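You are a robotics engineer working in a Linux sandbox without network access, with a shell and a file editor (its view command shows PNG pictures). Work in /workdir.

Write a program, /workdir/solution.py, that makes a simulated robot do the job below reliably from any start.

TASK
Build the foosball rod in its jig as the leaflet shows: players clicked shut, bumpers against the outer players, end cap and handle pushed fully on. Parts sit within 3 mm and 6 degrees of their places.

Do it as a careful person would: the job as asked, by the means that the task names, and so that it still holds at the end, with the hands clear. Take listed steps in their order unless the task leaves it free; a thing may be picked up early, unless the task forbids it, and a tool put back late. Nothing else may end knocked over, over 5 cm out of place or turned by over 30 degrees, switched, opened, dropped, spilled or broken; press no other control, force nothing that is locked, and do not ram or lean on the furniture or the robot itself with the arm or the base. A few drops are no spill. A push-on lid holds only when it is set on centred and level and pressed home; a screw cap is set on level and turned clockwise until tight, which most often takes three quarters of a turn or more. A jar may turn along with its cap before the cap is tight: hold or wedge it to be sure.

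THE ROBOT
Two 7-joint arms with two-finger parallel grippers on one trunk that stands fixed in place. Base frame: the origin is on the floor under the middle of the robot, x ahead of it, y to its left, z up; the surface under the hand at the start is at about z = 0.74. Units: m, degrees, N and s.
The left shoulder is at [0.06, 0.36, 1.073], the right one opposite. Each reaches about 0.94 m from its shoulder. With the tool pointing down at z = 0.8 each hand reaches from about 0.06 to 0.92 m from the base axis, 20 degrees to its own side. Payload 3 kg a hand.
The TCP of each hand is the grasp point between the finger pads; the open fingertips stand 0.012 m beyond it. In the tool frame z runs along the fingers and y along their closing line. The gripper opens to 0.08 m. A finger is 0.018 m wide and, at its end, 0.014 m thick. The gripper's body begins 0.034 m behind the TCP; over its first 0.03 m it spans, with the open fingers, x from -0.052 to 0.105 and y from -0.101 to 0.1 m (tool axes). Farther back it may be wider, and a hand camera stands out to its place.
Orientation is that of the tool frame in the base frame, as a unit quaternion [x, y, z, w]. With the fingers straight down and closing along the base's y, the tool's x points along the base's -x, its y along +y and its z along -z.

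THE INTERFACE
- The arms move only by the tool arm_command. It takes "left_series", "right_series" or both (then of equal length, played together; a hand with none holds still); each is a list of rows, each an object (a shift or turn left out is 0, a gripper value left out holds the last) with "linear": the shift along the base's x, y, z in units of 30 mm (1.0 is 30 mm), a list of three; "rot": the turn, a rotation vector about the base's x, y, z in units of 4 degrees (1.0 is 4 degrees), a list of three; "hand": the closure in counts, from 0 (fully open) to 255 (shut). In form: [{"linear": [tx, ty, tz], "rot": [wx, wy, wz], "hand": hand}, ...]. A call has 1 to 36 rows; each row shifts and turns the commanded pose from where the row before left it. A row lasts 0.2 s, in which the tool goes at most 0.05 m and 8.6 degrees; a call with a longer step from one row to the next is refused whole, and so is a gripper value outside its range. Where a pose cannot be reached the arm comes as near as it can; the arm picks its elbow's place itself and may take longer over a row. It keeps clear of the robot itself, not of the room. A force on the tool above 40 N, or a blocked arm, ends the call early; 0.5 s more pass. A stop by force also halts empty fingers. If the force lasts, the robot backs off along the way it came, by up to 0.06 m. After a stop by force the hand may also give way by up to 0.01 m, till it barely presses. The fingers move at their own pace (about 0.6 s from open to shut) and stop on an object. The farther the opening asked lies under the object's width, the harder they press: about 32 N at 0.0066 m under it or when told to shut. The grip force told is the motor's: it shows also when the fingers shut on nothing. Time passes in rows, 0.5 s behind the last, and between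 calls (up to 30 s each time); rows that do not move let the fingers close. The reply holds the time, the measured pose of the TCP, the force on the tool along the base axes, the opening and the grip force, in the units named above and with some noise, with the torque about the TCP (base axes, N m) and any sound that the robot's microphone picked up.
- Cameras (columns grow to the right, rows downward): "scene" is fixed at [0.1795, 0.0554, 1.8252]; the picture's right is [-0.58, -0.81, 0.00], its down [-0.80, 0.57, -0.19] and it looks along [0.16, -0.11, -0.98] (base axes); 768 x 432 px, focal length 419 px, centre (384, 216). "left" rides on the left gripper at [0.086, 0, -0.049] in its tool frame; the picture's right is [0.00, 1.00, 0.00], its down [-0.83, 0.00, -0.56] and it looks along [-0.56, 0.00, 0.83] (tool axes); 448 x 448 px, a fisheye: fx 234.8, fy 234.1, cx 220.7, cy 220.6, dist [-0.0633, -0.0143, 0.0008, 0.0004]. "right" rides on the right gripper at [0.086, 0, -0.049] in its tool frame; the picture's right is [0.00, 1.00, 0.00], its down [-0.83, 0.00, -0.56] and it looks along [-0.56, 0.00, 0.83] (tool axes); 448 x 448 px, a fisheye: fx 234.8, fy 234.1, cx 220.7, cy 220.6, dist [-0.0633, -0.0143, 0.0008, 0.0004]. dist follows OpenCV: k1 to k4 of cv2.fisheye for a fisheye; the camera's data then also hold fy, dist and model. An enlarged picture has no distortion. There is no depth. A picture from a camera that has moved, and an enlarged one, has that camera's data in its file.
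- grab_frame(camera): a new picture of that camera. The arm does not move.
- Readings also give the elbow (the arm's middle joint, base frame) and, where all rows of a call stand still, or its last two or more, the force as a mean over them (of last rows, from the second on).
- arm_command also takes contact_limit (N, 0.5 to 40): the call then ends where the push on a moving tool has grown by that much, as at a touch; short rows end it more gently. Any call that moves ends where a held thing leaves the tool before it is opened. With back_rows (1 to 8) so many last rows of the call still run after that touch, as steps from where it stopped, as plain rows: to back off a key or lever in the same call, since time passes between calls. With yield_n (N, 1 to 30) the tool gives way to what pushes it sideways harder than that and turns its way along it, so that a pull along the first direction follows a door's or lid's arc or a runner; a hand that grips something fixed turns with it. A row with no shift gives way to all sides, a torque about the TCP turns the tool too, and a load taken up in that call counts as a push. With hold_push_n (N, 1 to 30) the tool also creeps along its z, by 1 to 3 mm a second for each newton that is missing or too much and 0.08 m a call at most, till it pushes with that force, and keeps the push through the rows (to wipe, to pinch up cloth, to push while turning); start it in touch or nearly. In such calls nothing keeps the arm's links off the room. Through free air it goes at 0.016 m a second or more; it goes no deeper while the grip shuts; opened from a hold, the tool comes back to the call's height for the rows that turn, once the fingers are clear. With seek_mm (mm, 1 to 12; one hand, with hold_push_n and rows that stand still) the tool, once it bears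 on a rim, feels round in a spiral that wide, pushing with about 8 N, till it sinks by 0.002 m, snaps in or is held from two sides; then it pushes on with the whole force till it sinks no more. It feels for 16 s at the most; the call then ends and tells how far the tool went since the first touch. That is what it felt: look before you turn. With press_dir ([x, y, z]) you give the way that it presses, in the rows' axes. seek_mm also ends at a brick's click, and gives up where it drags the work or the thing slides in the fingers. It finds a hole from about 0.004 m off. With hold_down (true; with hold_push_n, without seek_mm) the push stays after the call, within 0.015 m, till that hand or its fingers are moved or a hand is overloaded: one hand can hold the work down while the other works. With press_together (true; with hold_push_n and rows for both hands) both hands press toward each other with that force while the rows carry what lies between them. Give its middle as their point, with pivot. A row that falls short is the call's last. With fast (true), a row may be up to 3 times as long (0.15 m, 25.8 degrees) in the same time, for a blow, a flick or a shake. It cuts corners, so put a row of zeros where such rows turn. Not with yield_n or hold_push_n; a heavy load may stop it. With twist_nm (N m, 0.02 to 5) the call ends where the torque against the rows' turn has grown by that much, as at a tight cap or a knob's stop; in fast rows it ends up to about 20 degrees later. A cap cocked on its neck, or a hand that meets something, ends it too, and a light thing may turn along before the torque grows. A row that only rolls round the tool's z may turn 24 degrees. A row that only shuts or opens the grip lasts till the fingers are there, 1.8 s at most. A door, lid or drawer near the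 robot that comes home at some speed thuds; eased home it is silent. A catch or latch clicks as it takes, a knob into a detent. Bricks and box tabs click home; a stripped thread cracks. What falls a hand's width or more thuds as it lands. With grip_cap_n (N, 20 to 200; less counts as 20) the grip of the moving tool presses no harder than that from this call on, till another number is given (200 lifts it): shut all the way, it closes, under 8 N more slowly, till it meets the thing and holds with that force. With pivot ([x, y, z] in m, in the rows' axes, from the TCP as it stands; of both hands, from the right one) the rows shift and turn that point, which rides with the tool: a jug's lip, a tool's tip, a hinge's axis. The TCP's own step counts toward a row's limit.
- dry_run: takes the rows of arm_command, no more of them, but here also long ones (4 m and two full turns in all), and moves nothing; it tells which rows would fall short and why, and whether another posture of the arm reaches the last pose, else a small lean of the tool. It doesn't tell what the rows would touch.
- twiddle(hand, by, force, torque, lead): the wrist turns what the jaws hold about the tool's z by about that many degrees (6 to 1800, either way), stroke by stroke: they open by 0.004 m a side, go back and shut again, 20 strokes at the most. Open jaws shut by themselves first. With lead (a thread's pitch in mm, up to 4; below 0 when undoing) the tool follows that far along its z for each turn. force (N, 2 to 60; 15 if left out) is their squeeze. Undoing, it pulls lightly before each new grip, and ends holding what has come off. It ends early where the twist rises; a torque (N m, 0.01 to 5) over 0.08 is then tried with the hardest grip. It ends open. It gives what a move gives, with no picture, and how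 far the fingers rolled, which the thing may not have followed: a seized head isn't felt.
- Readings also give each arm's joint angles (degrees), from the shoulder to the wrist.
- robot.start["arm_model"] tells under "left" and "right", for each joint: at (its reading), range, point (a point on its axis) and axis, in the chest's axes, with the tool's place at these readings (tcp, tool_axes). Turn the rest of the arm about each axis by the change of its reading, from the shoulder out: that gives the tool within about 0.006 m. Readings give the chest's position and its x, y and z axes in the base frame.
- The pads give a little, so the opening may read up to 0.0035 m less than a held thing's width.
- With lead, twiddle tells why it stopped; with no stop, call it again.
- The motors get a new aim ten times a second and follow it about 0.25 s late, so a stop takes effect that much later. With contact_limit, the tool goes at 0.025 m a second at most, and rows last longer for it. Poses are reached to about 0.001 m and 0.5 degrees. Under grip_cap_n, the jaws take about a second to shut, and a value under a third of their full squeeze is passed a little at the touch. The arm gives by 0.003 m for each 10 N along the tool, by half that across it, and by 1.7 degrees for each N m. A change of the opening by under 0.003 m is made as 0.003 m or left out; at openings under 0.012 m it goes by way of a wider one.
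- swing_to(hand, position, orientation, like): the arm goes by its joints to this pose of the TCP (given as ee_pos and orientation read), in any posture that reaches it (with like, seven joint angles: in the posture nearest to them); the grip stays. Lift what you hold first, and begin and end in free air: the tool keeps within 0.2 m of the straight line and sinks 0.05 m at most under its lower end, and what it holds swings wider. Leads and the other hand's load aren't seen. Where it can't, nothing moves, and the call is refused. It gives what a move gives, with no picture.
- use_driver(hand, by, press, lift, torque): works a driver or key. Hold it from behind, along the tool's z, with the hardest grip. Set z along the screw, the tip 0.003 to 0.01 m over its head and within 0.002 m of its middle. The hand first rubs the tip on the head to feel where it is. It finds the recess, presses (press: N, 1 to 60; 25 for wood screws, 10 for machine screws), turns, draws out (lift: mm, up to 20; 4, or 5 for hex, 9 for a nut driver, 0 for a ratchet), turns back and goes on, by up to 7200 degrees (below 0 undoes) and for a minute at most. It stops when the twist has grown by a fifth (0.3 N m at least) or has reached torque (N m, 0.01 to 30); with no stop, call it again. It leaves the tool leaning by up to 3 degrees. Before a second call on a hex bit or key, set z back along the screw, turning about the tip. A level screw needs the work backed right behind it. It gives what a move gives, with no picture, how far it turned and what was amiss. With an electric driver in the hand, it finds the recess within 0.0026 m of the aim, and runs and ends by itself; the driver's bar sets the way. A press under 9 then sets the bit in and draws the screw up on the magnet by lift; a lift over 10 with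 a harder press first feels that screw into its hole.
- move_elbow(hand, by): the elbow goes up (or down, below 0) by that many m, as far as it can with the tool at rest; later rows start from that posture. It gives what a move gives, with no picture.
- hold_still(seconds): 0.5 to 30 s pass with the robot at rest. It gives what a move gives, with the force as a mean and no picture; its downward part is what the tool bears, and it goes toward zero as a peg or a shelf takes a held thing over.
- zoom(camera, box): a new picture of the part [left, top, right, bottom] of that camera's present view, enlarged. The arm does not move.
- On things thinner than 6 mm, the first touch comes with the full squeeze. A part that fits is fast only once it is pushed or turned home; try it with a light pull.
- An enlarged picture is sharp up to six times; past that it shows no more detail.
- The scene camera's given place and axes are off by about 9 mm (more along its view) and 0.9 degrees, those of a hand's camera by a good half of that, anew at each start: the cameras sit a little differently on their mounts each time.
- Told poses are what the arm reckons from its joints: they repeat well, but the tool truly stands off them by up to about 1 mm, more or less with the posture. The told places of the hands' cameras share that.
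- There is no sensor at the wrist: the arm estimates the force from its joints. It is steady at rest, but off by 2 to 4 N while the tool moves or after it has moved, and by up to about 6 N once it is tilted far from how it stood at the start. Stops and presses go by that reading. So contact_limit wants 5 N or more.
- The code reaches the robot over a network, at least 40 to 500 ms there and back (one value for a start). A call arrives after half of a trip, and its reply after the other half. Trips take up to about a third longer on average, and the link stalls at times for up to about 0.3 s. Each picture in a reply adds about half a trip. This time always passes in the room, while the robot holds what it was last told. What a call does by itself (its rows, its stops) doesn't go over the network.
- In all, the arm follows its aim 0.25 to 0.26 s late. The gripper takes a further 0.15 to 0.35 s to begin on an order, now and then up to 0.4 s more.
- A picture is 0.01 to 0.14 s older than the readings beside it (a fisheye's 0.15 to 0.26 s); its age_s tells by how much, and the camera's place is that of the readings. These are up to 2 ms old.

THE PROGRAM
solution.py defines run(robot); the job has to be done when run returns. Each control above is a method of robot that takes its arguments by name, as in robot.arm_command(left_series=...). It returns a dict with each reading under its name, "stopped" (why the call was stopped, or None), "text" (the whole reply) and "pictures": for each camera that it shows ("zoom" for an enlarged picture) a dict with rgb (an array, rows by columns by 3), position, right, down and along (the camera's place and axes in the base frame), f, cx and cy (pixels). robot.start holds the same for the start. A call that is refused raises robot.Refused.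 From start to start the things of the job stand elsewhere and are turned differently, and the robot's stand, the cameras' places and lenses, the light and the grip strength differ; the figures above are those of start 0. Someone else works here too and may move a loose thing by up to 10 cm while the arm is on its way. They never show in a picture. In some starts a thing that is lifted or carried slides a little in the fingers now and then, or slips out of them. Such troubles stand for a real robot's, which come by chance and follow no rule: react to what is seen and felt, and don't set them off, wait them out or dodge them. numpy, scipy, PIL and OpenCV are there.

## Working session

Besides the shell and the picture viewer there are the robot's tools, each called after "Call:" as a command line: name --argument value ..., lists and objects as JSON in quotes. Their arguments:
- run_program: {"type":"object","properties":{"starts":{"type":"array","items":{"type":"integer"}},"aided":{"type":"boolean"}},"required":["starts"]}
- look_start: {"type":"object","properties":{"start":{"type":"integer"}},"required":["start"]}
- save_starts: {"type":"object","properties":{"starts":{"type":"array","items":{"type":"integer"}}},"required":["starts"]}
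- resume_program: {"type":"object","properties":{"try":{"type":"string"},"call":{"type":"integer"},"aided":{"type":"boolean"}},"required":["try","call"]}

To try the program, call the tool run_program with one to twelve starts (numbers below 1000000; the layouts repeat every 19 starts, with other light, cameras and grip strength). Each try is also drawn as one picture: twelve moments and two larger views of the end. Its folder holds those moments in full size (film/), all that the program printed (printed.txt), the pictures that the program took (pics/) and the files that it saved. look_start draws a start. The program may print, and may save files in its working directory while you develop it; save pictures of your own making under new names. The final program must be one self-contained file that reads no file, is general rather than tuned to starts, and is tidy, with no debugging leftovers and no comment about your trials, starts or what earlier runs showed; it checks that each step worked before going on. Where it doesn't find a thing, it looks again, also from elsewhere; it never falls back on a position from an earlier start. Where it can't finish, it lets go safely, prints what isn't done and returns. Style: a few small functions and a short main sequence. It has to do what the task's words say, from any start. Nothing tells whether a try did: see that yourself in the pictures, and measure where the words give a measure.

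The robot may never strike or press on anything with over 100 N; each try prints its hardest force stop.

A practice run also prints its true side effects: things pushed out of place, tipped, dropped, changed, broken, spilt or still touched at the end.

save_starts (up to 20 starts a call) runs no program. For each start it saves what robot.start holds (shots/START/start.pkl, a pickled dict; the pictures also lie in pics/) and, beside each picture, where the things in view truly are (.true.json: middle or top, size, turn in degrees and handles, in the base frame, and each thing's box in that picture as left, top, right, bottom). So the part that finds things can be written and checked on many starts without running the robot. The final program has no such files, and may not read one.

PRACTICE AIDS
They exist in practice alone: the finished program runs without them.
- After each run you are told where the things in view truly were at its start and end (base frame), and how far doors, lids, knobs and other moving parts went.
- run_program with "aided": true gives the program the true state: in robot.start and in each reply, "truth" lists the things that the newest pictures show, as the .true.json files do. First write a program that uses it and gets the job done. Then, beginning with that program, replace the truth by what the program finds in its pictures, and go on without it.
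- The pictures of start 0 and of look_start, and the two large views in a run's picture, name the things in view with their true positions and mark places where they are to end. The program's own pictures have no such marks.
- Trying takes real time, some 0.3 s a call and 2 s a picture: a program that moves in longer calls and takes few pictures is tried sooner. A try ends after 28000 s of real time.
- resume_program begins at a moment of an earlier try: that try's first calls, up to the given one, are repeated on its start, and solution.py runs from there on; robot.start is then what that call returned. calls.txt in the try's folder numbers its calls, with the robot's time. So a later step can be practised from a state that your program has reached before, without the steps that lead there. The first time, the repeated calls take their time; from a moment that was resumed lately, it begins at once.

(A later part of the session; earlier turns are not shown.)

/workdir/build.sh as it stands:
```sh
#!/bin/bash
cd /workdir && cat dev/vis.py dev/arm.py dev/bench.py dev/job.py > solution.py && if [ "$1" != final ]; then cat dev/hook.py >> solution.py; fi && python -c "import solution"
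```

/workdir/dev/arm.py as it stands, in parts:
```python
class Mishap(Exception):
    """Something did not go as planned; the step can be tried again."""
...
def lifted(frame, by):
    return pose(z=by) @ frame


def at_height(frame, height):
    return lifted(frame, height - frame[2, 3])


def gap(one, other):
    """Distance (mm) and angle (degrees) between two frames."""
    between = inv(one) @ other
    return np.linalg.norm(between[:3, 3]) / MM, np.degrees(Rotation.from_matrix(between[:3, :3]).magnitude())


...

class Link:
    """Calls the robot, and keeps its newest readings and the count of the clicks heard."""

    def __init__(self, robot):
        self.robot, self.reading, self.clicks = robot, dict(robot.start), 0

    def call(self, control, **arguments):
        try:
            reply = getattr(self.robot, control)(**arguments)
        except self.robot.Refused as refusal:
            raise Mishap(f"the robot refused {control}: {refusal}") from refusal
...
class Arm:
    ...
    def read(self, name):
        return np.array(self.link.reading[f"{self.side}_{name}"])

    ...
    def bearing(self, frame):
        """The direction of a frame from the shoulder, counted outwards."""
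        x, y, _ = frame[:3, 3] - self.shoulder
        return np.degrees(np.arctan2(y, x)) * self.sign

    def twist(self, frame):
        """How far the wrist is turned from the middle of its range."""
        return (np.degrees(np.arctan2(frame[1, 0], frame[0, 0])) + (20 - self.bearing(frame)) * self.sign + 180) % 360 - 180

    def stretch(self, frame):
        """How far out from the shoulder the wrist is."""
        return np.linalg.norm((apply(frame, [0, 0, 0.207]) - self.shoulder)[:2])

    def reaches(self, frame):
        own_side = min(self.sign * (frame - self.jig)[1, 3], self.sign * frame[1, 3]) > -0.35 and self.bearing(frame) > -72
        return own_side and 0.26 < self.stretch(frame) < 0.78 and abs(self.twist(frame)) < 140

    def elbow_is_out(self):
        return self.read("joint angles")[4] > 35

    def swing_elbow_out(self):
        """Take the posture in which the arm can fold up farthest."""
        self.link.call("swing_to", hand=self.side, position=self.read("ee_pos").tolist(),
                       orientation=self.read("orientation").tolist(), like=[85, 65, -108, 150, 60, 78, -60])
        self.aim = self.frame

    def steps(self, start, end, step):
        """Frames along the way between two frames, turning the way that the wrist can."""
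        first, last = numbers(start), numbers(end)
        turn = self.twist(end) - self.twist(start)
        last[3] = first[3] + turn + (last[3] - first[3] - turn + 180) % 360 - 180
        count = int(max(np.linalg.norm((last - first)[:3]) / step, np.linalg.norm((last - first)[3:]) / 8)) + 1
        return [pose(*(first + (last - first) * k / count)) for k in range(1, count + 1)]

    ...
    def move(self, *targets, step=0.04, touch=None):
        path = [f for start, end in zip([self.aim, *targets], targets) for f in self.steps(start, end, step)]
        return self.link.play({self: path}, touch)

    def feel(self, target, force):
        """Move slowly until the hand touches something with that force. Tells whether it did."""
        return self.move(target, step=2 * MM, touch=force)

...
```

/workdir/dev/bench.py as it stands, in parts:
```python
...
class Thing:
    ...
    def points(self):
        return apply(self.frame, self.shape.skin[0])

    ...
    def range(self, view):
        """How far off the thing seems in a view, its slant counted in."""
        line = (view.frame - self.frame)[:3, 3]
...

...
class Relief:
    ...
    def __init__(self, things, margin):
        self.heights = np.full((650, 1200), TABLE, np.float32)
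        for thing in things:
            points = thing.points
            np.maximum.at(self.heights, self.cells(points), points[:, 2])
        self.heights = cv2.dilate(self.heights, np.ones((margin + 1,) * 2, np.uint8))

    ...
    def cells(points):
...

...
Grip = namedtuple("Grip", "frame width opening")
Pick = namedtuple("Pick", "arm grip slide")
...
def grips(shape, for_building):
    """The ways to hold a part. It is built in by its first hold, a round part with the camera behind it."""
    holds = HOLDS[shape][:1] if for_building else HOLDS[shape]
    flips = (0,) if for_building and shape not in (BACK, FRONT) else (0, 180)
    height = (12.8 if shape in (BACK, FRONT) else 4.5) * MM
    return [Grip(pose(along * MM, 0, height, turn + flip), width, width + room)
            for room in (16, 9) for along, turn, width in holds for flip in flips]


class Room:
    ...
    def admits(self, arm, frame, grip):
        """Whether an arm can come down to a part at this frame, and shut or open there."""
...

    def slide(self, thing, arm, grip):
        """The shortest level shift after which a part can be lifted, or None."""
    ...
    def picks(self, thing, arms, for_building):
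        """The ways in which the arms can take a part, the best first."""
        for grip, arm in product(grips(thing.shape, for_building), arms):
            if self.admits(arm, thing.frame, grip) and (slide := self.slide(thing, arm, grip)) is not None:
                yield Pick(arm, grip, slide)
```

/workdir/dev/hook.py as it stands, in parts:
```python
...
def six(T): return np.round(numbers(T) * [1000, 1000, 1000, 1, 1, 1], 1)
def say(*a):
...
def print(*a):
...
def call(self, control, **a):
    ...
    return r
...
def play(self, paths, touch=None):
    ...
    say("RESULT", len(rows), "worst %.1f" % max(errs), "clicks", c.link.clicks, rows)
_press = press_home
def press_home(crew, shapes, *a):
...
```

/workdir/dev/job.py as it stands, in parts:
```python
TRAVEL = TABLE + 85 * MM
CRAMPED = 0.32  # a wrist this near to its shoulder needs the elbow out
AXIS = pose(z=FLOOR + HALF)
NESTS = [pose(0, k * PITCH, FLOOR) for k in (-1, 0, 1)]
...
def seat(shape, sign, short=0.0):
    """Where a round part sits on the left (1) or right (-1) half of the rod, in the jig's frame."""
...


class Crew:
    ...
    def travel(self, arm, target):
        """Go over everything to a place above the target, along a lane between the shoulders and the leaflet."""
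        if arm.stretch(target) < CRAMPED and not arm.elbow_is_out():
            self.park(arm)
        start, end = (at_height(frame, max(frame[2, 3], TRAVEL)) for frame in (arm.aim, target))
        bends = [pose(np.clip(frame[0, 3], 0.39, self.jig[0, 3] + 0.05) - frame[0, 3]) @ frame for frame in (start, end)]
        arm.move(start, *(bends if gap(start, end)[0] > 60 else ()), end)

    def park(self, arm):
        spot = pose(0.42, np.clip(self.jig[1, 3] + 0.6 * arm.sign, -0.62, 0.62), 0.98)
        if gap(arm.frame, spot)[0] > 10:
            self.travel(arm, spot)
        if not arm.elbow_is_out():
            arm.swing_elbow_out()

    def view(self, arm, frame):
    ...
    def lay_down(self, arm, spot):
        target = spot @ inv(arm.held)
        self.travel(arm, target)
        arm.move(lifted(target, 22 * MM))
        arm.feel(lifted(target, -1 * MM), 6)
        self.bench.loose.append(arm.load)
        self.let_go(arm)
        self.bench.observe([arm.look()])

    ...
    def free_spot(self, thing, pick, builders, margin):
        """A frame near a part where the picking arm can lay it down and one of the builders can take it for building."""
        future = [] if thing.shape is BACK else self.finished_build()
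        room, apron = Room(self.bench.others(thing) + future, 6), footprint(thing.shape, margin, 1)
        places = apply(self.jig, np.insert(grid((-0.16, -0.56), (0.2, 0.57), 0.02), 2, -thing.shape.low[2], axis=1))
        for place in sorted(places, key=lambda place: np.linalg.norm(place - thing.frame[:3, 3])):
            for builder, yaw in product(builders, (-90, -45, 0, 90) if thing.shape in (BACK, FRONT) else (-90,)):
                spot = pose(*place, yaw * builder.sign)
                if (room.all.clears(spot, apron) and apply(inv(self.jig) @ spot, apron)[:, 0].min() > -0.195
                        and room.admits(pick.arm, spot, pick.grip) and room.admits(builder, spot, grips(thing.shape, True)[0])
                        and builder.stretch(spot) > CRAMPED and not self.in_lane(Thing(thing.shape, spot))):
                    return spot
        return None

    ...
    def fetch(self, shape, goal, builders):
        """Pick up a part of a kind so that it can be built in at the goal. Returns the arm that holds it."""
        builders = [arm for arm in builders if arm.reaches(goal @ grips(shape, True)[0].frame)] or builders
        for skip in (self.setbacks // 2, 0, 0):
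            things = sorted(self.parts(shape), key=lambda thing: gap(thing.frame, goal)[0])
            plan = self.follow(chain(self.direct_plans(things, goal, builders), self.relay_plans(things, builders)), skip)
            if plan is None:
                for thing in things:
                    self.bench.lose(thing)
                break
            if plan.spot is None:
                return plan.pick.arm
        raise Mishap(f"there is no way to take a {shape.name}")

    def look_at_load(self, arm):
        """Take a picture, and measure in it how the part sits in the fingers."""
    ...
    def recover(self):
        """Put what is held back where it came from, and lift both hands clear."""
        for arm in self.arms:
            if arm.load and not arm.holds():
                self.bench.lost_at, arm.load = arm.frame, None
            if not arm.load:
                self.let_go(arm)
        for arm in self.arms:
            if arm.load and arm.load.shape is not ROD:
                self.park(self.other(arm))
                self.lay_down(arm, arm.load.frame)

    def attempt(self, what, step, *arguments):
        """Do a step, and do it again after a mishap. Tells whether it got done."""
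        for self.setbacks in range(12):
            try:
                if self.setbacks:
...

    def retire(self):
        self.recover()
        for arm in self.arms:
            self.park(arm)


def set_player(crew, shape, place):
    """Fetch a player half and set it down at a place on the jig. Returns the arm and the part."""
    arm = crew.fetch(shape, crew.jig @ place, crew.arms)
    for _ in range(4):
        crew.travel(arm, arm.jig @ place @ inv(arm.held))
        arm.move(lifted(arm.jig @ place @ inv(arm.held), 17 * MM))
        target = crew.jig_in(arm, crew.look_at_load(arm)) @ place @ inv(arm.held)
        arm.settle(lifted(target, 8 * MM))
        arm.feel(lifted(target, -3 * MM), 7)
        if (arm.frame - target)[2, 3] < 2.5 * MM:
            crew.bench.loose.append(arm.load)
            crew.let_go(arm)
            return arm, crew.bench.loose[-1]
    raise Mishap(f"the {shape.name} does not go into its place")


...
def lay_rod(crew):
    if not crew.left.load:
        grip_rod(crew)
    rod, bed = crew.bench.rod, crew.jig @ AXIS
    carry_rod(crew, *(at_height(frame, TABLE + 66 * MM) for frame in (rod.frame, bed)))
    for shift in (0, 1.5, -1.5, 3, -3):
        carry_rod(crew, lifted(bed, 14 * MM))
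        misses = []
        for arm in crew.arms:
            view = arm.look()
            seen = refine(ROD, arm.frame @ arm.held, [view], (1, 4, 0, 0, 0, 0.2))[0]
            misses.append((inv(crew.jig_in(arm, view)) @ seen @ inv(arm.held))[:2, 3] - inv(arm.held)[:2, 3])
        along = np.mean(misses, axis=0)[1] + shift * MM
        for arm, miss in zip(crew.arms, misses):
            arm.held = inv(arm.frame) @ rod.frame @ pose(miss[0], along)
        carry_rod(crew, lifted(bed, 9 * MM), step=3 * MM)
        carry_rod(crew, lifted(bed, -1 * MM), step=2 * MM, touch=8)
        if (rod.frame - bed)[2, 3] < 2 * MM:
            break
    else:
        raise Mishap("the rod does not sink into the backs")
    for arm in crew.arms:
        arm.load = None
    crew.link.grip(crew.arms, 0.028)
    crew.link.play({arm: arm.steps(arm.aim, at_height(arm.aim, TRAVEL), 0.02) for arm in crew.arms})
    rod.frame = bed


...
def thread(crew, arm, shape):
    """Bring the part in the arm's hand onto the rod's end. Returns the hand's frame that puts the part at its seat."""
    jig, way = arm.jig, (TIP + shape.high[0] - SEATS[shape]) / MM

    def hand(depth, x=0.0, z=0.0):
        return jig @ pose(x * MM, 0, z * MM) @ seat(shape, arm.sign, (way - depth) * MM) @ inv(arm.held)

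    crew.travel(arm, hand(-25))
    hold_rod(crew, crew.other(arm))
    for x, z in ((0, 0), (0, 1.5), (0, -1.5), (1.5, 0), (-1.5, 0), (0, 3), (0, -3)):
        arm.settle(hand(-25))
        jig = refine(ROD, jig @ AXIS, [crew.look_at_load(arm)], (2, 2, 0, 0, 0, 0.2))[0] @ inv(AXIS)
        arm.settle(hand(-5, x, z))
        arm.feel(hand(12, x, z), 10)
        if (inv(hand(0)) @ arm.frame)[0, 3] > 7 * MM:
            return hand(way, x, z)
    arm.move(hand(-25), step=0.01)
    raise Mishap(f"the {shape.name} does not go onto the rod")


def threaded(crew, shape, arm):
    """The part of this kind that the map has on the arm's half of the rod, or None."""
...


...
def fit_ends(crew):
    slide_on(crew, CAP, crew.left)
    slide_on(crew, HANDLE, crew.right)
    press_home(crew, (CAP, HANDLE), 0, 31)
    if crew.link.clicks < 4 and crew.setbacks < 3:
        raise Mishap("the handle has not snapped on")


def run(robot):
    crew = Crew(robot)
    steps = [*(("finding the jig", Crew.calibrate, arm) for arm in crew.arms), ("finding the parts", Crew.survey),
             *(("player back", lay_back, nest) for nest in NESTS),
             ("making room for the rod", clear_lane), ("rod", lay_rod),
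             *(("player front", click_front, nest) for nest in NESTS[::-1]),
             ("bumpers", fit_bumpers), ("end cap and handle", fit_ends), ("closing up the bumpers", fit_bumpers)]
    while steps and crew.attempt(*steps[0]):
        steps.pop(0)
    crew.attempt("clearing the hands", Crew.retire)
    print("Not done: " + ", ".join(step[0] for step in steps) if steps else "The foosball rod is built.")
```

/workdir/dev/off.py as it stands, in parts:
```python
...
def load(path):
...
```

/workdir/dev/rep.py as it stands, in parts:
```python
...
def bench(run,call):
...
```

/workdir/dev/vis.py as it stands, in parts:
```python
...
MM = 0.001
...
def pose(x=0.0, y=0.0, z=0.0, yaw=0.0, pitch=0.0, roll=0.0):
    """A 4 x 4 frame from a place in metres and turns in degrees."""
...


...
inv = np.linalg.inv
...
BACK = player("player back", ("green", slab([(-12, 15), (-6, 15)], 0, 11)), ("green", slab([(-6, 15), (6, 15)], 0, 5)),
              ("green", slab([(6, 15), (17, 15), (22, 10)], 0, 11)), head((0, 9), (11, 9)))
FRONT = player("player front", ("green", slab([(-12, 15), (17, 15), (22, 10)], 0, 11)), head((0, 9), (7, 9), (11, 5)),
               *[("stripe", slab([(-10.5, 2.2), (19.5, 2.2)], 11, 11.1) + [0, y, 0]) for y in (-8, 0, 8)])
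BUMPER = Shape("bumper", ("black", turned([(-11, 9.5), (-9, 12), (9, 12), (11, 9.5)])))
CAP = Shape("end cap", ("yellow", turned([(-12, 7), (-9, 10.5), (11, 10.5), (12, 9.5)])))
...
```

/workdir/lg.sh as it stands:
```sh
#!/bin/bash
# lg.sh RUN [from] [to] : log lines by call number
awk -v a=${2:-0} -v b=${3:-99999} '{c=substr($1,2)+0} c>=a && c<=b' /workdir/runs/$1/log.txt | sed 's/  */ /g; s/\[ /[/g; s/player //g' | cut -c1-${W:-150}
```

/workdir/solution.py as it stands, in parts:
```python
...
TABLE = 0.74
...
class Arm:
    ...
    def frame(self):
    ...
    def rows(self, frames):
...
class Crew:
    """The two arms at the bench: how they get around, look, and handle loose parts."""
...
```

```bash
cd /workdir && mkdir -p dev/old36 && cp dev/{vis,arm,bench,job,hook}.py dev/old36/ && python - <<'E'
import re
def sub(f,a,b,n=1):
    s=open(f).read(); assert s.count(a)>=1,(f,a); assert n==0 or s.count(a)==n,(f,a,s.count(a)); open(f,'w').write(s.replace(a,b))
A,B,J='dev/arm.py','dev/bench.py','dev/job.py'
sub(A,'''

class Link:''','''
ELBOW_UP = -22, -5, 0, 140, 0, 45, -22  # joint angles at the parking place
ELBOW_OUT = 43, -51, -76, 142, -54, 68, 10  # the same, in the posture in which the arm folds up farthest
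CRAMPED = 0.32  # a wrist this near to its shoulder needs the elbow out


class Link:''')
sub(A,'(20 - self.bearing(frame))','(45 - self.bearing(frame))')
sub(A,'''        return own_side and 0.26 < self.stretch(frame) < 0.78 and abs(self.twist(frame)) < 140
''','''        stretch = self.stretch(frame)
        return own_side and 0.26 < stretch < 0.78 and -155 < self.twist(frame) * self.sign < (110 if stretch < CRAMPED else 155)
''')
sub(A,'''        return self.read("joint angles")[4] > 35

    def swing_elbow_out(self):
        """Take the posture in which the arm can fold up farthest."""
        self.link.call("swing_to", hand=self.side, position=self.read("ee_pos").tolist(),
                       orientation=self.read("orientation").tolist(), like=[85, 65, -108, 150, 60, 78, -60])
        self.aim = self.frame
''','''        return self.read("joint angles")[4] < -35

    def take_posture(self, posture):
        if abs(self.read("joint angles") - posture)[[0, 2, 4]].max() > 40:
            self.link.call("swing_to", hand=self.side, position=self.read("ee_pos").tolist(),
                           orientation=self.read("orientation").tolist(), like=list(posture))
            self.aim = self.frame
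''')
sub(J,'''CRAMPED = 0.32  # a wrist this near to its shoulder needs the elbow out
''','')
sub(J,'''            self.park(arm)
        start, end''','''            self.park(arm, ELBOW_OUT)
        start, end''')
sub(J,'def park(self, arm):','def park(self, arm, posture=ELBOW_UP):')
sub(J,'''        if not arm.elbow_is_out():
            arm.swing_elbow_out()
''','''        arm.take_posture(posture)
''')
# grip heights
sub(B,'np.maximum.at(self.heights, self.cells(points), points[:, 2])','np.maximum.at(self.heights, self.cells(points), points[:, 2] + 2 * MM)')
sub(B,'''    height = (12.8 if shape in (BACK, FRONT) else 4.5) * MM
    return [Grip(pose(along * MM, 0, height, turn + flip), width, width + room)
            for room in (16, 9) for along, turn, width in holds for flip in flips]
''','''    heights = (13.3, 15.5) if shape in (BACK, FRONT) else (2.5, 4.5, 6.5)
    return [Grip(pose(along * MM, 0, height * MM, turn + flip), width, width + room)
            for room in (16, 9) for along, turn, width in holds for flip in flips for height in heights]
''')
sub(B,'''        for grip, arm in product(grips(thing.shape, for_building), arms):
            if self.admits(arm, thing.frame, grip) and (slide := self.slide(thing, arm, grip)) is not None:
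                yield Pick(arm, grip, slide)
''','''        for ways, arm in product(grips(thing.shape, for_building), arms):
            grip = next((grip for grip in ways if self.admits(arm, thing.frame, grip)), None)
            if grip and (slide := self.slide(thing, arm, grip)) is not None:
                yield Pick(arm, grip, slide)
''')
sub(B,'''    return [Grip(pose(along * MM, 0, height * MM, turn + flip), width, width + room)
            for room in (16, 9) for along, turn, width in holds for flip in flips for height in heights]
''','''    return [[Grip(pose(along * MM, 0, height * MM, turn + flip), width, width + room) for height in heights]
            for room in (16, 9) for along, turn, width in holds for flip in flips]


def usual_grip(shape):
    return grips(shape, True)[0][0]
''')
sub(B,'"""The ways to hold a part. It is','"""The ways to hold a part, each from deep to shallow. It is')
sub(J,'grips(thing.shape, True)[0]','usual_grip(thing.shape)',0)
sub(J,'grips(shape, True)[0]','usual_grip(shape)',0)
sub(J,'''        arm.feel(lifted(target, -1 * MM), 6)
''','''        if arm.feel(lifted(target, 0.3 * MM), 6):
            arm.move(lifted(arm.frame, 1 * MM))
''')
sub(J,'''                self.lay_down(arm, arm.load.frame)

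''','''                self.lay_down(arm, arm.load.frame)
        if not any(arm.load for arm in self.arms):
            for arm in self.arms:
                self.park(arm)

''')
sub(J,'''    for _ in range(4):
        crew.travel(arm, arm.jig @ place @ inv(arm.held))''','''    for x, y in ((0, 0), (1.2, 0), (-1.2, 0), (0, 1), (0, -1)):
        crew.travel(arm, arm.jig @ place @ inv(arm.held))''')
sub(J,'crew.look_at_load(arm)) @ place @ inv(arm.held)','crew.look_at_load(arm)) @ place @ pose(x * MM, y * MM) @ inv(arm.held)')
sub(J,'''    crew.link.play({arm: arm.steps(arm.aim, at_height(arm.aim, TRAVEL), 0.02) for arm in crew.arms})
''','''    crew.link.play({arm: [lifted(arm.aim, z * MM) for z in (10, 25, 42)] for arm in crew.arms})
''')
sub(J,'((0, 0), (0, 1.5), (0, -1.5), (1.5, 0), (-1.5, 0), (0, 3), (0, -3))','((0, 0), (0, 1.5), (0, -1.5), (1.5, 0), (-1.5, 0), (0, 3), (0, -3), (3, 0), (-3, 0))')
sub(J,'''        raise Mishap("the handle has not snapped on")
''','''        raise Mishap("the handle has not snapped on")
    press_home(crew, (BUMPER, BUMPER), 0.018, 12)
    cap = threaded(crew, CAP, crew.left)
    if not still_on(crew, crew.left, cap) or gap(cap.frame, crew.left.jig @ seat(CAP, 1))[0] > 5:
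        raise Mishap("the end cap has slid from its seat")
''')
sub(J,''', ("closing up the bumpers", fit_bumpers)]''',']')
sub(J,'''    def retire(self):
        self.recover()
        for arm in self.arms:
            self.park(arm)
''','''    def retire(self):
        self.recover()
        for arm in self.arms:
            self.park(arm)
''')
sub('dev/hook.py','''_press = press_home''','''_still = still_on
def still_on(crew, arm, thing):
    out = _still(crew, arm, thing); say("still_on", thing.shape.name, out, six(inv(arm.jig) @ thing.frame)[:3]); return out
_press = press_home''')
E
./build.sh && python dev/plan.py 2>&1 | cut -c1-260
```

```text
0 bacR(2) bacL(2) bacL(-57) ->[ 40 440 -45] bacL(2) | hanR(0) ->[ 120 -400   90] capL(0) ->[-60 380 -90] bumL(-2) ->[-120  260  -90] bumR(-2) ->[ 180 -340   90] froR(18) ->[ -80 -280    0] rod280/0 rod-280/0 froR(18) froR(18) froR(18) bumL(-2) bumR(-2) capL(0)
1 bacR(2) bacL(2) bacL(2) | hanR(0) ->[ 100 -400   90] bumL(-2) ->[ 80 380 -90] bumR(-2) ->[ -60 -380   90] froR(18) ->[-100 -260    0] froR(18) ->[-140 -100   90] rod280/0 rod-280/0 froR(18) froR(18) froR(18) bumL(-2) bumR(-2) capL(0) hanR(0) 1s
2 bacR(2) bacR(2) bacL(2f) | hanR(0) ->[ 100 -340   90] capL(0) ->[120 360 -90] bumR(-2) ->[ -60 -380   90] rod280/0 rod-280/0 froR(18f) froR(18) froR(18) bumL(-2) bumR(-2) capL(0) hanR(0) 1s
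3 bacR(2) bacL(2) bacL(2) | hanR(0) ->[ 120 -360   90] capL(0) ->[100 380 -90] bumL(-2) ->[140 320 -90] bumR(-2) ->[ -20 -400   90] froR(18) ->[-100 -260    0] rod280/0 rod-280/0 froR(18) froR(18) froR(18) bumL(-2) bumR(-2) capL(0) hanR(0) 1s
4 bacR(2) bacL(2) bacL(2) | hanR(0) ->[ 120 -360   90] capL(0) ->[-20 380 -90] bumL(-2) ->[-120  260  -90] bumR(-2) ->[ 180 -340   90] froR(18) ->[ -20 -420   90] rod280/0 rod-280/0 froL(18) froR(18) froR(18) bumL(-2) bumR(-2) capL(0) hanR(0) 1s
5 bacR(2) bacL(2) bacR(-57) ->[-140  120   90] bacR(2) | hanR(0) ->[  60 -400   90] capL(0) ->[-20 380 -90] bumL(-2) ->[180 260 -90] bumR(-2) ->[-120 -200   90] froR(18) ->[-140  -60   90] rod280/0 rod-300/0 froR(18) froR(18) froR(18) bumL(-2) bumR(-2) capL(0)
6 bacL(2) bacR(2) bacL(2f) | hanR(0) ->[ 120 -400   90] capL(0) ->[  0 400 -90] bumL(0) ->[-120  240  -90] bumR(-2) ->[ -60 -380   90] froR(32n) ->[-120   40   90] rod320/0 rod-280/0 froR(18) froR(18) froR(18f) bumL(-2) bumR(-2) capL(0) hanR(0) 1s
7 bacR(2) bacL(2) bacL(2) | hanR(0) ->[ 120 -380   90] froR(18) ->[-140 -200   90] froR(18) ->[ -80 -320    0] rod280/0 rod-280/10 froR(18) froR(18) froR(18) bumL(-2) bumR(-2) capL(0) hanR(0) 1s
8 bacR(2) bacL(2) bacL(2f) | hanR(0) ->[ 120 -440   90] capL(0) ->[ 20 380 -90] bumR(-2) ->[  40 -440   90] froR(18) ->[ -80 -340    0] rod280/0 rod-280/0 froR(18) froR(18) froR(18) bumL(-2) bumR(-2) capL(0) hanR(0) 1s
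9 bacL(2) bacR(2) bacL(2f) | capL(0) ->[-60 380 -90] bumL(-2) ->[-120  260  -90] froR(18) ->[-140   40   90] rod280/0 rod-280/0 froR(18) froR(18f) froR(18) bumL(-2) bumR(-2) capL(0) hanR(0) 1s
10 bacR(2) bacL(2 slide25) bacL(2) | hanR(0) ->[ 100 -320   90] bumL(-2) ->[-60 380 -90] bumR(-2) ->[ 100 -420   90] froL(18) ->[-140 -160  -90] froR(2) ->[ -80 -300    0] rod280/0 rod-280/0 froL(18) froR(18) froR(18) bumL(-2) bumR(-2) capL(0) hanR(0) 1s
11 bacR(2) bacR(2) bacL(-57 slide45) ->[180 360 -90] bacL(2) | hanR(0) ->[ 100 -340   90] bumL(-2) ->[ 60 380 -90] bumR(-2) ->[ -60 -380   90] froR(18) ->[ -80 -280    0] rod280/0 rod-280/0 froR(18) froR(18) froR(18) bumL(-2) bumR(-2) capL(0) hanR(0) 1s
12 bacL(2) bacR(2) bacL(2) | hanR(0) ->[  80 -460   90] capL(0) ->[100 380 -90] bumL(-2) ->[-120  240  -90] bumR(-2) ->[ 140 -420   90] froR(2) ->[ -80 -260    0] rod280/0 rod-280/0 froR(18) froR(18) froR(18) bumL(-2) bumR(-2) capL(0) hanR(0) 1s
13 bacR(2) bacL(2) bacL(2) | hanR(0) ->[-100 -460   90] bumL(-2) ->[120 300 -90] froL(-40) ->[-140  200  -90] rod280/0 rod-280/0 froL(18) froR(18n) froR(18) bumL(-2) bumR(-2) capL(0) hanR(0) 1s
14 bacR(2) bacL(2) bacL(-57 slide85) ->[ 80 320 -90] bacL(2) | hanR(0) ->[ 120 -420   90] capL(0) ->[-80 380 -90] bumL(-2) ->[-120  260  -90] bumR(-2) ->[-120 -220   90] rod280/0 rod-280/0 froR(18n) froR(18) froR(18) bumL(-2) bumR(-2) capL(0) hanR(0) 1s
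15 bacR(2f) bacR(2) bacL(32 slide35) ->[180 420 -90] bacL(2) | hanR(0) ->[ -60 -360   90] bumL(-2) ->[-120  300  -90] bumR(-2) ->[ 180 -260   90] froL(18) ->[-140  -60  -90] rod280/0 rod-280/0 froL(18) froR(18) froR(18) bumL(-2) bumR(-2) capL(0) hanR(0) 1s
16 bacR(2) bacL(2) bacL(-57 slide25) ->[100 340 -90] bacL(2) | hanR(0) ->[ 100 -460   90] capL(0) ->[-120  320  -90] bumL(-2) ->[-120  240  -90] bumR(-2) ->[ -40 -400   90] rod280/0 rod-280/0 froR(18) froR(18) froR(18) bumL(-2) bumR(-2) capL(0) hanR(0) 1s
17 bacR(2) bacR(2) bacL(2f) | hanR(0) ->[ 120 -460   90] bumR(-2) ->[ 180 -320   90] froR(18) ->[-120 -240   90] rod280/0 rod-280/0 froR(18) froR(18) froR(18) bumL(-2) bumR(-2) capL(0) hanR(0) 1s
18 bacR(2) bacL(2 slide95) bacL(2) | hanR(0) ->[  80 -360   90] capL(0) ->[-60 380 -90] bumL(-2) ->[-120  240  -90] bumR(-2) ->[-120 -280   90] froR(-57) ->[-120  360   90] rod280/0 rod-280/0 froL(18) froR(18) froR(18) bumL(-2) bumR(-2) capL(0) hanR(0) 1s
```

Call:
run_program --starts '[6]' --aided true

```text
start 6: the program ran to its end; ended at 611 s after 367 calls; force stops 0; side effects: none; picture: runs/037_start6/film.png
truly, at the start (base frame, m): player back middle [0.264, -0.189, 0.748], turned 135.0 degrees; player back middle [0.369, 0.103, 0.748], turned -36.0 degrees; player back middle [0.366, 0.269, 0.748], turned 7.0 degrees; steel rod middle [0.527, -0.118, 0.768], turned 0.0 degrees; rubber bumper middle [0.462, 0.082, 0.757], turned 94.0 degrees; rubber bumper middle [0.425, -0.441, 0.757], turned 12.0 degrees; end cap middle [0.457, 0.169, 0.756], turned -86.0 degrees; striped player front middle [0.304, -0.623, 0.745], turned 97.0 degrees; striped player front middle [0.622, -0.411, 0.745], turned -164.0 degrees; striped player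 front middle [0.299, -0.352, 0.745], turned -103.0 degrees; rod handle middle [0.446, -0.541, 0.76], turned 103.0 degrees; long parts rest middle [0.44, -0.509, 0.744], turned -78.0 degrees; short parts rest middle [0.46, 0.127, 0.744], turned -86.0 degrees; leaflet middle [0.691, -0.049, 0.873], turned -87.0 degrees; rod rest middle [0.528, -0.118, 0.754], turned -90.0 degrees
truly, at the end (base frame, m): player back middle [0.398, -0.28, 0.778], turned -90.0 degrees; player back middle [0.398, -0.15, 0.778], turned -90.0 degrees; player back middle [0.398, -0.02, 0.778], turned -90.0 degrees; steel rod middle [0.527, -0.118, 0.768], turned 0.0 degrees; rubber bumper middle [0.285, 0.089, 0.752], turned 0.0 degrees; rubber bumper middle [0.353, -0.53, 0.752], turned 0.0 degrees; end cap middle [0.385, 0.231, 0.751], turned -180.0 degrees; striped player front middle [0.304, -0.623, 0.745], turned 97.0 degrees; striped player front middle [0.622, -0.411, 0.745], turned -164.0 degrees; striped player front middle [0.299, -0.352, 0.745], turned -103.0 degrees; rod handle middle [0.528, -0.549, 0.755], turned 0.0 degrees; long parts rest middle [0.441, -0.509, 0.744], turned -78.0 degrees; short parts rest middle [0.46, 0.127, 0.744], turned -86.0 degrees
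[100] player back: stopped in row 2 (left hand): the arm was blocked (arm near the robot's body); the commanded pose
[215] making room for the rod: the arm fell short
[228] making room for the rod: the arm fell short
[241] making room for the rod: the arm fell short
[254] making room for the rod: the arm fell short
[267] making room for the rod: the arm fell short
[280] making room for the rod: the arm fell short
[293] making room for the rod: the arm fell short
[306] making room for the rod: the arm fell short
[319] making room for the rod: the arm fell short
[332] making room for the rod: the arm fell short
[345] making room for the rod: the arm fell short
[358] making room for the rod: the arm fell short
[366] Not done: making room for the rod, rod, player front, player front, player front, bumpers, end cap and handle
```

```bash
cd /workdir && W=230 ./lg.sh 037_start6 0 245 | grep -E "swing|REACH|note|take|PRINT|lay_down|STEP" | head -60; python - <<'E'
import pickle
d=pickle.load(open('/workdir/shots/6/start.pkl','rb'))
for s in ('left','right'):
    m=d['arm_model'][s]
    print(s,[ (j['range']) for j in m['joints']] if 'joints' in m else m)
E
```

```text
[0 0s] STEP finding the jig
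[17 30s] STEP finding the jig
[19 36s] swing right [45. -48. -77. 141. -52. 66. 2.]
[31 54s] STEP finding the parts
[39 66s] swing right [-28. -10. -8. 145. -2. 45. -34.]
[45 74s] STEP back
[45 74s] take back [-155. -48. 0. -134.9 0. 0. ] left grip [2.5 0. ] open 46 slide [0. 0. 0.]
[50 86s] fit take back d [0.5 -0.1 0. 0. 0. 0. ] share 0.62 err [-0.1 -0.1 0. ] yaw -0.4 tilt 0
[69 109s] STEP back
[69 109s] take back [-30.7 263.2 0. 53.6 0. 0. ] right grip [2.5 0. ] open 46 slide [0. 0. 0.]
[71 117s] swing left [-15. -24. 1. 158. 1. 46. -14.]
[76 125s] fit take back d [0.5 0.8 0. 0.3 0. 0. ] share 0.74 err [0.1 0.7 0. ] yaw 0.7 tilt 0
[94 145s] STEP back
[94 145s] take back [-41.3 430.6 0. 96.3 0. 0. ] left grip [2.5 180. ] open 46 slide [0. 0. 0.]
[96 151s] swing left [46. -46. -61. 155. -46. 61. 21.]
[100 158s] note [] stopped in row 2 (left hand): the arm was blocked (arm near the robot's body); the commanded pose is now the measured one
[100 158s] PRINT back: stopped in row 2 (left hand): the arm was blocked (arm near the robot's body); the commanded pose is now the measured one
[108 170s] swing left [-15. -24. 1. 158. 1. 45. -15.]
[108 170s] take back [-42.2 430.8 0. 96.4 0. 0. ] left grip [2.5 180. ] open 46 slide [0. 0. 0.]
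[109 173s] swing left [46. -46. -62. 154. -46. 61. 20.]
[114 181s] fit take back d [0.2 -0. 0. -0.1 0. 0. ] share 0.77 err [-0. 0.5 0. ] yaw -0.4 tilt 0
[131 206s] STEP making room for the rod
[131 206s] take handle [34.7 -392.2 20. 101.3 0. 0. ] right grip [0. 0.] open 46 slide [0. 0. 0.]
[133 212s] swing left [-15. -23. 1. 158. 1. 45. -15.]
[138 219s] fit take handle d [-0.2 -0.7 0. -0.8 0. 0. ] share 0.48 err [1.8 -0.4 -0. ] yaw -1.1 tilt 90
[144 227s] lay_down handle [120. -400. 15. 89.7 0. 0. ]
[151 236s] take end cap [50.2 317.9 15.5 -88.4 0. 0. ] left grip [0. 0.] open 37 slide [0. 0. 0.]
[157 246s] fit take end cap d [0.8 -0.8 0. 0.4 0. 0. ] share 0.77 err [-0.3 -0.9 -0.5] yaw -2.4 tilt 89
[162 252s] lay_down end cap [-20. 380. 10.5 -90.3 0. 0. ]
[169 261s] take bumper [54.4 231.4 17. -91.5 0. 0. ] left grip [0. 90.] open 38 slide [0. 0. 0.]
[174 270s] fit take bumper d [0.1 -0.1 0. 0.1 0. 0. ] share 0.80 err [0.1 0.9 -0. ] yaw -0.4 tilt 90
[180 276s] lay_down bumper [-120. 240. 12. -90.3 0. 0. ]
[187 286s] take bumper [14.4 -291.7 17. 101.1 0. 0. ] right grip [-2. 0.] open 40 slide [0. 0. 0.]
[193 297s] fit take bumper d [0.1 -1.1 0. 3.3 0. 0. ] share 0.89 err [1.1 0.6 -0. ] yaw 0.2 tilt 90
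[201 306s] lay_down bumper [-60. -380. 12. 89.7 0. 0. ]
[209 316s] take front [-100. -205.1 0. -12.5 0. 0. ] right grip [32. 0.] open 27 slide [0. 0. 0.]
[211 324s] swing right [45. -48. -77. 141. -52. 66. 3.]
[215 330s] REACH right (row 2: the arm would meet the robot's body; short by 0.017 m and 0.0 degrees) [0.34 -0.36 0.82] [57. -9. -71. 174. -42. 12. 40.]
[215 330s] PRINT making room for the rod: the arm fell short
[223 342s] swing right [-27. -10. -9. 145. -2. 45. -34.]
[223 342s] take front [-100.2 -205. 0. -12.7 0. 0. ] right grip [32. 0.] open 27 slide [0. 0. 0.]
[224 345s] swing right [45. -48. -77. 141. -53. 66. 3.]
[228 352s] REACH right (row 2: the arm would meet the robot's body; short by 0.017 m and 0.0 degrees) [0.34 -0.36 0.82] [58. -8. -72. 174. -41. 12. 40.]
[228 352s] PRINT making room for the rod: the arm fell short
[236 364s] swing right [-28. -10. -8. 145. -2. 45. -35.]
[236 364s] take front [-100.2 -204.8 0. -12.7 0. 0. ] right grip [32. 180.] open 27 slide [0. 0. 0.]
[237 367s] swing right [44. -48. -77. 141. -52. 66. 2.]
[241 377s] REACH right (row 2: the arm would meet the robot's body; short by 0.017 m and 0.0 degrees) [0.34 -0.36 0.82] [58. -9. -72. 174. -43. 12. -140.]
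[241 377s] PRINT making room for the rod: the arm fell short
left {'at': [31.62, -14.6, 9.4, 134.15, 2.73, 60.32, 39.38], 'range': [[-164.0, 164.0], [-99.0, 99.0], [-164.0, 164.0], [6.0, 174.0], [-164.0, 164.0], [-33.0, 179.0], [-209.0, 119.0]], 'point': [[0.06, 0.36, 0.0], [0.06, 0.36, 0.0], [-0.0078, 0.4018, 0.3058], [0.0522, 0.349, 0.3263], [0.3391, 0.1085, 0.2076], [0.3391, 0.1085, 0.2076], [0.4071, 0.0527, 0.1005]], 'axis': [[0.0, 0.0, -1.0], [0.5242, 0.8516, 0.0], [0.2147, -0.1322, -0.9677], [0.6518, 0.7573, 0.0412], [-0.6715, 0.551, 0.4956], [0.6342, 0.7731, -0.0002], [0.0005, -0.0001, 1.0]], 'slides': [False, False, False, False, False, False, False], 'tcp': [0.407, 0.0527, 0.0005], 'tool_axes': [[-1.0, -0.0003, 0.0005], [-0.0003, 1.0, 0.0001], [-0.0005, 0.0001, -1.0]]}
right {'at': [-2.45, -24.71, 0.2, 146.76, 0.12, 57.94, -2.37], 'range': [[-164.0, 164.0], [-99.0, 99.0], [-164.0, 164.0], [6.0, 174.0], [-164.0, 164.0], [-33.0, 179.0], [-209.0, 119.0]], 'point': [[0.06, -0.36, 0.0], [0.06, -0.36, 0.0], [-0.072, -0.3544, 0.2871], [0.0029, -0.3573, 0.3216], [0.3719, -0.372, 0.1877], [0.3719, -0.372, 0.1877], [0.4598, -0.3756, 0.0807]], 'axis': [[0.0, 0.0, 1.0], [0.0427, 0.9991, 0.0], [-0.4176, 0.0178, 0.9085], [0.0395, 0.9992, -0.0015], [0.8469, -0.0343, -0.5307], [0.0406, 0.9992, 0.0003], [0.0002, 0.0003, -1.0]], 'slides': [False, False, False, False, False, False, False], 'tcp': [0.4598, -0.3756, -0.0193], 'tool_axes': [[-1.0, -0.0007, -0.0002], [-0.0007, 1.0, 0.0003], [0.0002, 0.0003, -1.0]]}
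```

```bash
cd /workdir && grep -hE "REACH|blocked" runs/036_*/log.txt runs/03[2-5]*/log.txt | sed 's/  */ /g' | cut -c1-200 | sort | uniq -c | sort -k2 | head -40; head -c 1500 runs/037_start6/calls.txt; ls runs/037_start6; cat dev/exp17.py dev/exp16.py
```

```text
      1 [192 314s] REACH right (row 1: joint 1, 2 at its end (1 is at the shoulder); short by 0.009 m and 1.0 degrees) [0.43 0.11 0.78] [ 164. -99. -96. 110. -100. 88. -85.]
      1 [208 331s] REACH right (row 5: joint 1, 2 at its end (1 is at the shoulder); short by 0.004 m and 0.0 degrees) [0.43 0.11 0.76] [ 164. -99. -98. 109. -101. 85. -87.]
      1 [221 351s] REACH left h (row 25: joint 1, 7 at its end (1 is at the shoulder); short by 0.005 m and 7.0 degrees) [0.5 0.19 0.83] [ 164. -18. -146. 143. -23. 24. 119.]
      1 [224 354s] REACH left h (row 1: joint 1, 7 at its end (1 is at the shoulder); short by 0.007 m and 7.0 degrees) [0.5 0.19 0.83] [ 163. -18. -146. 143. -22. 24. 119.]
      1 [231 362s] REACH left h (row 2: joint 1, 7 at its end (1 is at the shoulder); short by 0.007 m and 7.0 degrees) [0.49 0.19 0.83] [ 163. -18. -145. 143. -22. 24. 119.]
      1 [234 365s] REACH left h (row 1: joint 1, 7 at its end (1 is at the shoulder); short by 0.007 m and 6.0 degrees) [0.49 0.19 0.83] [ 162. -18. -145. 143. -21. 24. 119.]
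      1 [5 20s] REACH left h (row 19: the arm would meet the other arm; short by 0.028 m and 0.0 degrees) [ 0.42 -0.02 1.02] [130. 31. -91. 123. 38. 67. 20.]
      1 [5 20s] REACH left h (row 19: the arm would meet the other arm; short by 0.029 m and 0.0 degrees) [ 0.42 -0.02 1.01] [130. 31. -91. 123. 37. 67. 20.]
      1 [5 20s] REACH left h (row 19: the arm would meet the other arm; short by 0.029 m and 0.0 degrees) [ 0.42 -0.02 1.01] [130. 32. -91. 123. 38. 68. 19.]
      1 [5 20s] REACH left h (row 19: the arm would meet the other arm; short by 0.037 m and 0.0 degrees) [ 0.42 -0.01 1.01] [131. 35. -94. 124. 40. 69. 17.]
      1 [5 21s] REACH left h (row 19: the arm would meet the other arm; short by 0.028 m and 0.0 degrees) [ 0.42 -0.02 1.01] [129. 30. -90. 123. 36. 67. 21.]
      1 [5 21s] REACH left h (row 19: the arm would meet the other arm; short by 0.028 m and 0.0 degrees) [ 0.42 -0.02 1.01] [130. 29. -90. 123. 35. 66. 21.]
      1 [5 21s] REACH left h (row 19: the arm would meet the other arm; short by 0.029 m and 0.0 degrees) [ 0.42 -0.02 1.01] [130. 32. -92. 123. 39. 68. 19.]
      1 [5 22s] REACH left h (row 19: the arm would meet the other arm; short by 0.027 m and 0.0 degrees) [ 0.42 -0.02 1.01] [129. 29. -90. 123. 36. 67. 21.]
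      1 [57 122s] REACH right (row 21: the arm would meet the other arm; short by 0.038 m and 7.0 degrees) [0.39 0.05 0.83] [ 91. 26. -38. 131. 30. 32. -99.]
1 4.0 s arm_command
2 6.4 s arm_command
3 11.0 s arm_command
4 11.1 s grab_frame
5 12.3 s arm_command
6 17.3 s arm_command
7 17.4 s grab_frame
8 20.1 s arm_command
9 20.2 s grab_frame
10 22.5 s arm_command
11 22.6 s grab_frame
12 24.9 s arm_command
13 25.0 s grab_frame
14 27.1 s arm_command
15 27.2 s grab_frame
16 29.5 s arm_command
17 29.6 s grab_frame
18 33.6 s arm_command
19 36.1 s swing_to
20 41.7 s arm_command
21 41.8 s grab_frame
22 44.5 s arm_command
23 44.6 s grab_frame
24 46.9 s arm_command
25 47.0 s grab_frame
26 49.3 s arm_command
27 49.4 s grab_frame
28 51.5 s arm_command
29 51.6 s grab_frame
30 53.9 s arm_command
31 54.0 s grab_frame
32 56.6 s arm_command
33 56.7 s grab_frame
34 58.6 s arm_command
35 58.7 s grab_frame
36 61.7 s arm_command
37 61.8 s grab_frame
38 63.4 s arm_command
39 66.2 s swing_to
40 69.2 s arm_command
41 69.3 s grab_frame
42 71.2 s arm_command
43 71.3 s grab_frame
44 74.2 s arm_command
45 74.3 s grab_frame
46 82.5 s arm_command
47 83.9 s arm_command
48 84.0 s grab_frame
49 85.9 s arm_command
50 86.1 s grab_frame
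51 87.0 s arm_command
52 87.8 s arm_command
53 88.6 s arm_command
54 89.4 s arm_command
55 91.0 s arm_command
56 92.7 s arm_command
57 93.8 s arm_command
58 94.8 s arm_command
59 100.0 s arm_command
60 100.8 s arm_command
61 100.9 s grab_frame
62 101.9 s arm_command
63 102.7 s arm_command
64 104.8 s arm_command
65 106.2 s arm_command
66 107.4 s arm_command
67 108.4 s arm_command
68 109.3 s arm_command
69 109.4 s grab_frame
70 114.8 s calls.txt
film
film.png
log.txt
looks.pkl
pics
printed.txt
solution.py

def run(robot):
    np.set_printoptions(suppress=True, linewidth=200)
    crew = Crew(robot); crew.jig = pose(0.46, -0.05, TABLE); arm = crew.left
    def say(t):
        view = arm.look(); T = [t for t in crew.link.reading["truth"] if t["name"] == "player back"]
        t0 = min(T, key=lambda t: np.linalg.norm(t["centre"] - arm.frame[:3, 3]))
        print(str(t)[:40], round(crew.link.reading["time"], 1), (numbers(arm.frame)[2] * 1000).round(), arm.read("gripper_width"), arm.read("grip_force"), (apply(inv(arm.frame), t0["centre"]) * 1000).round(), t0.get("tilt"))
    home = arm.frame
    for rep in range(5):
        arm.settle(home @ pose(0.008, 0, -0.0028)); arm.grip(0); say("gripped")
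        for z in (0.015, 0.06, -0.04, 0.04, -0.06):
            r = crew.link.call("arm_command", left_series=arm.rows(arm.steps(arm.aim, lifted(arm.aim, z), 0.004))); arm.aim = arm.frame
            if z in (0.015, -0.06) or r["stopped"]: say(r["stopped"])
            if r["stopped"]: break
        else: arm.move(home @ pose(0.008, 0, 0.002), step=0.003)
        arm.grip(0.046)

def run(robot):
    np.set_printoptions(suppress=True, linewidth=200)
    crew = Crew(robot); crew.jig = pose(0.45, -0.055, TABLE)
    for a in crew.arms: a.jig = crew.jig
    link = crew.link; call = link.call
    def spy(control, **k):
        if control == "arm_command":
            d = robot.dry_run(**{n: v for n, v in k.items() if "series" in n})["text"]
        r = call(control, **k)
        if control == "arm_command":
            a = crew.left if "left_series" in k else crew.right
            print(a.side, np.round(numbers(a.frame) * [1000, 1000, 1000, 1, 1, 1]), a.read("joint angles").round(), "| dry:", d[:150] if "short" in d else "ok", "|", r["stopped"], [l for l in r["text"].split("\n") if "short" in l])
        return r
    link.call = spy
    arm = crew.left
    crew.park(crew.right)
    def go(*a):
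        try: a[0](*a[1:])
        except Mishap as m: print("   MISHAP", m)
    for x, y, yaw in ((0.32, 0.245, 33), (0.32, 0.245, -147), (0.29, 0.33, 0), (0.29, 0.33, -90), (0.27, 0.2, -45), (0.256, -0.197, -135)):
        print("target", x, y, yaw)
        t = pose(x, y, 0.78, yaw)
        go(crew.travel, arm, t)
        go(arm.move, at_height(t, TRAVEL), t)
        go(crew.travel, arm, pose(0.45, 0.07, 0.8))
        go(crew.park, arm)
```

```bash
cd /workdir && cat > dev/exp18.py <<'E'

def run(robot):
    np.set_printoptions(suppress=True, linewidth=200)
    crew = Crew(robot); crew.jig = pose(0.46, -0.05, TABLE)
    for a in crew.arms: a.jig = crew.jig
    link = crew.link
    arm = crew.right
    crew.park(crew.left)
    def q(): return str(arm.read("joint angles").round().astype(int))
    def swing(frame, like):
        quat = Rotation.from_matrix((frame @ pose(pitch=180))[:3, :3]).as_quat()
        link.call("swing_to", hand=arm.side, position=frame[:3, 3].tolist(), orientation=quat.tolist(), like=list(like)); arm.aim = arm.frame
    def low(t):
        d = robot.dry_run(right_series=arm.rows(arm.steps(arm.aim, at_height(t, 0.752), 0.004)))["text"]
        return "ok" if "short" not in d else d[d.find("row"):][:70].replace("\n", " ")
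    for r, b in ((0.28, 0), (0.26, -35), (0.24, -10), (0.3, 35), (0.26, -60)):
        t = pose(0.06 + r * np.cos(np.radians(b)), -0.36 - r * np.sin(np.radians(b)), 0.785, -b + 45)
        for name in ("OUTabove", "IN", "elbow"):
            out = []
            try:
                crew.park(arm)
                if name == "OUTabove": swing(at_height(t, 0.9), (65 - b, -70, -75, 155, -62, 80, 0))
                if name == "IN": arm.take_posture((85, 65, -108, 150, 60, 78, -60))
                if name == "elbow":
                    arm.take_posture(ELBOW_OUT); arm.move(pose(0.39 - t[0, 3], 0, 0.04) @ t); out.append(q()); link.call("move_elbow", hand=arm.side, by=-0.2); arm.aim = arm.frame
                out.append(q())
                if name == "IN": arm.move(pose(0.39 - t[0, 3], 0, 0.1) @ t)
                arm.move(at_height(t, TRAVEL), t); out.append(q()); out.append(low(t))
                arm.move(at_height(t, TRAVEL)); arm.move(pose(0.46, 0.08, TRAVEL)); out.append(q())
            except Mishap as m: out.append("MISHAP " + str(m)[:80] + q())
            print(r, b, name, *out)
            try: arm.move(at_height(arm.aim, 0.86), pose(0.45, arm.aim[1, 3], 0.9))
            except Mishap as m: print("  back", str(m)[:80])
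E
cat dev/{vis,arm,bench,job}.py dev/exp18.py > solution.py
```

```text
(no output)
```

Call:
run_program --starts '[0]'

```text
start 0: the program ran to its end; ended at 129 s after 65 calls; force stops 0; side effects: none; picture: runs/038_start0/film.png
truly, at the start (base frame, m): player back middle [0.372, 0.227, 0.748], turned -76.0 degrees; player back middle [0.554, 0.283, 0.748], turned 89.0 degrees; player back middle [0.402, 0.117, 0.748], turned 98.0 degrees; steel rod middle [0.625, -0.127, 0.768], turned 3.0 degrees; rubber bumper middle [0.523, 0.117, 0.757], turned 95.0 degrees; rubber bumper middle [0.526, -0.379, 0.757], turned 9.0 degrees; end cap middle [0.516, 0.203, 0.756], turned -85.0 degrees; striped player front middle [0.438, -0.432, 0.745], turned -66.0 degrees; striped player front middle [0.384, -0.354, 0.745], turned -79.0 degrees; striped player front middle [0.447, -0.56, 0.745], turned -161.0 degrees; rod handle middle [0.543, -0.48, 0.76], turned 100.0 degrees; short parts rest middle [0.52, 0.161, 0.744], turned -85.0 degrees; rod rest middle [0.625, -0.127, 0.754], turned -87.0 degrees; long parts rest middle [0.538, -0.448, 0.744], turned -81.0 degrees; lid middle [0.97, 0.39, 0.893], turned -80.0 degrees; leaflet middle [0.803, -0.09, 0.873], turned -97.0 degrees
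truly, at the end (base frame, m): player back middle [0.372, 0.227, 0.748], turned -76.0 degrees; player back middle [0.554, 0.283, 0.748], turned 89.0 degrees; player back middle [0.402, 0.117, 0.748], turned 98.0 degrees; steel rod middle [0.625, -0.127, 0.768], turned 3.0 degrees; rubber bumper middle [0.523, 0.117, 0.757], turned 95.0 degrees; rubber bumper middle [0.526, -0.379, 0.757], turned 9.0 degrees; end cap middle [0.516, 0.203, 0.756], turned -85.0 degrees; striped player front middle [0.438, -0.432, 0.745], turned -66.0 degrees; striped player front middle [0.384, -0.354, 0.745], turned -79.0 degrees; striped player front middle [0.447, -0.56, 0.745], turned -161.0 degrees; rod handle middle [0.543, -0.48, 0.76], turned 100.0 degrees; long parts rest middle [0.538, -0.448, 0.744], turned -81.0 degrees; rod rest middle [0.625, -0.127, 0.754], turned -87.0 degrees
0.28 0 OUTabove MISHAP the robot refused swing_to: it found no way there; nothing moved[-12 -11 -24 145  -6  46 -31]
0.28 0 IN [  62   52 -103  140   56   69  -76] [ 105   54  -73  166   96   52 -103] ok [111  68 -72 111  74  66   7]
0.28 0 elbow [ 78 -43 -97 161 -77  44   6] [ 73 -82 -98 161 -94  80   8] MISHAP the arm fell short[ 72 -82 -98 161 -94  80   8]
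0.26 -35 OUTabove MISHAP the robot refused swing_to: it found no way there; nothing moved[-28 -10  -8 145  -2  45 -35]
0.26 -35 IN [  62   53 -103  140   56   69  -76] [ 145   57  -74  169   99   55 -102] ok [112  71 -74 111  77  69   6]
0.26 -35 elbow [ 110  -43 -101  156  -75   44   -6] [103 -82 -98 155 -93  80  -2] [ 128   26  -67  168   88   24 -105] ok [106  58 -64 112  64  57  10]
0.24 -10 OUTabove [ 117   13 -115  155 -158  -32  107] [  35   18  -39  158 -126  -14   69] ok MISHAP the arm fell short[  77   30  -58  141 -128  -33  118]
  back the arm fell short
0.24 -10 IN MISHAP the arm fell short[  72   30  -55  138 -130  -33  118]
  back the arm fell short
0.24 -10 elbow MISHAP the arm fell short[  72   30  -56  137 -130  -33  118]
  back the arm fell short
0.3 35 OUTabove MISHAP the arm fell short[  66   25  -59  139 -135  -33  117]
  back the arm fell short
0.3 35 IN MISHAP the arm fell short[  63   22  -62  140 -140  -33  118]
  back the arm fell short
0.3 35 elbow MISHAP the arm fell short[  61   22  -65  140 -140  -33  118]
  back the arm fell short
0.26 -60 OUTabove MISHAP the arm fell short[  56   21  -64  140 -140  -33  118]
  back the arm fell short
0.26 -60 IN MISHAP the arm fell short[  54   22  -64  140 -138  -33  117]
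  back the arm fell short
0.26 -60 elbow MISHAP the arm fell short[  49   22  -62  139 -139  -33  119]
  back the arm fell short
```

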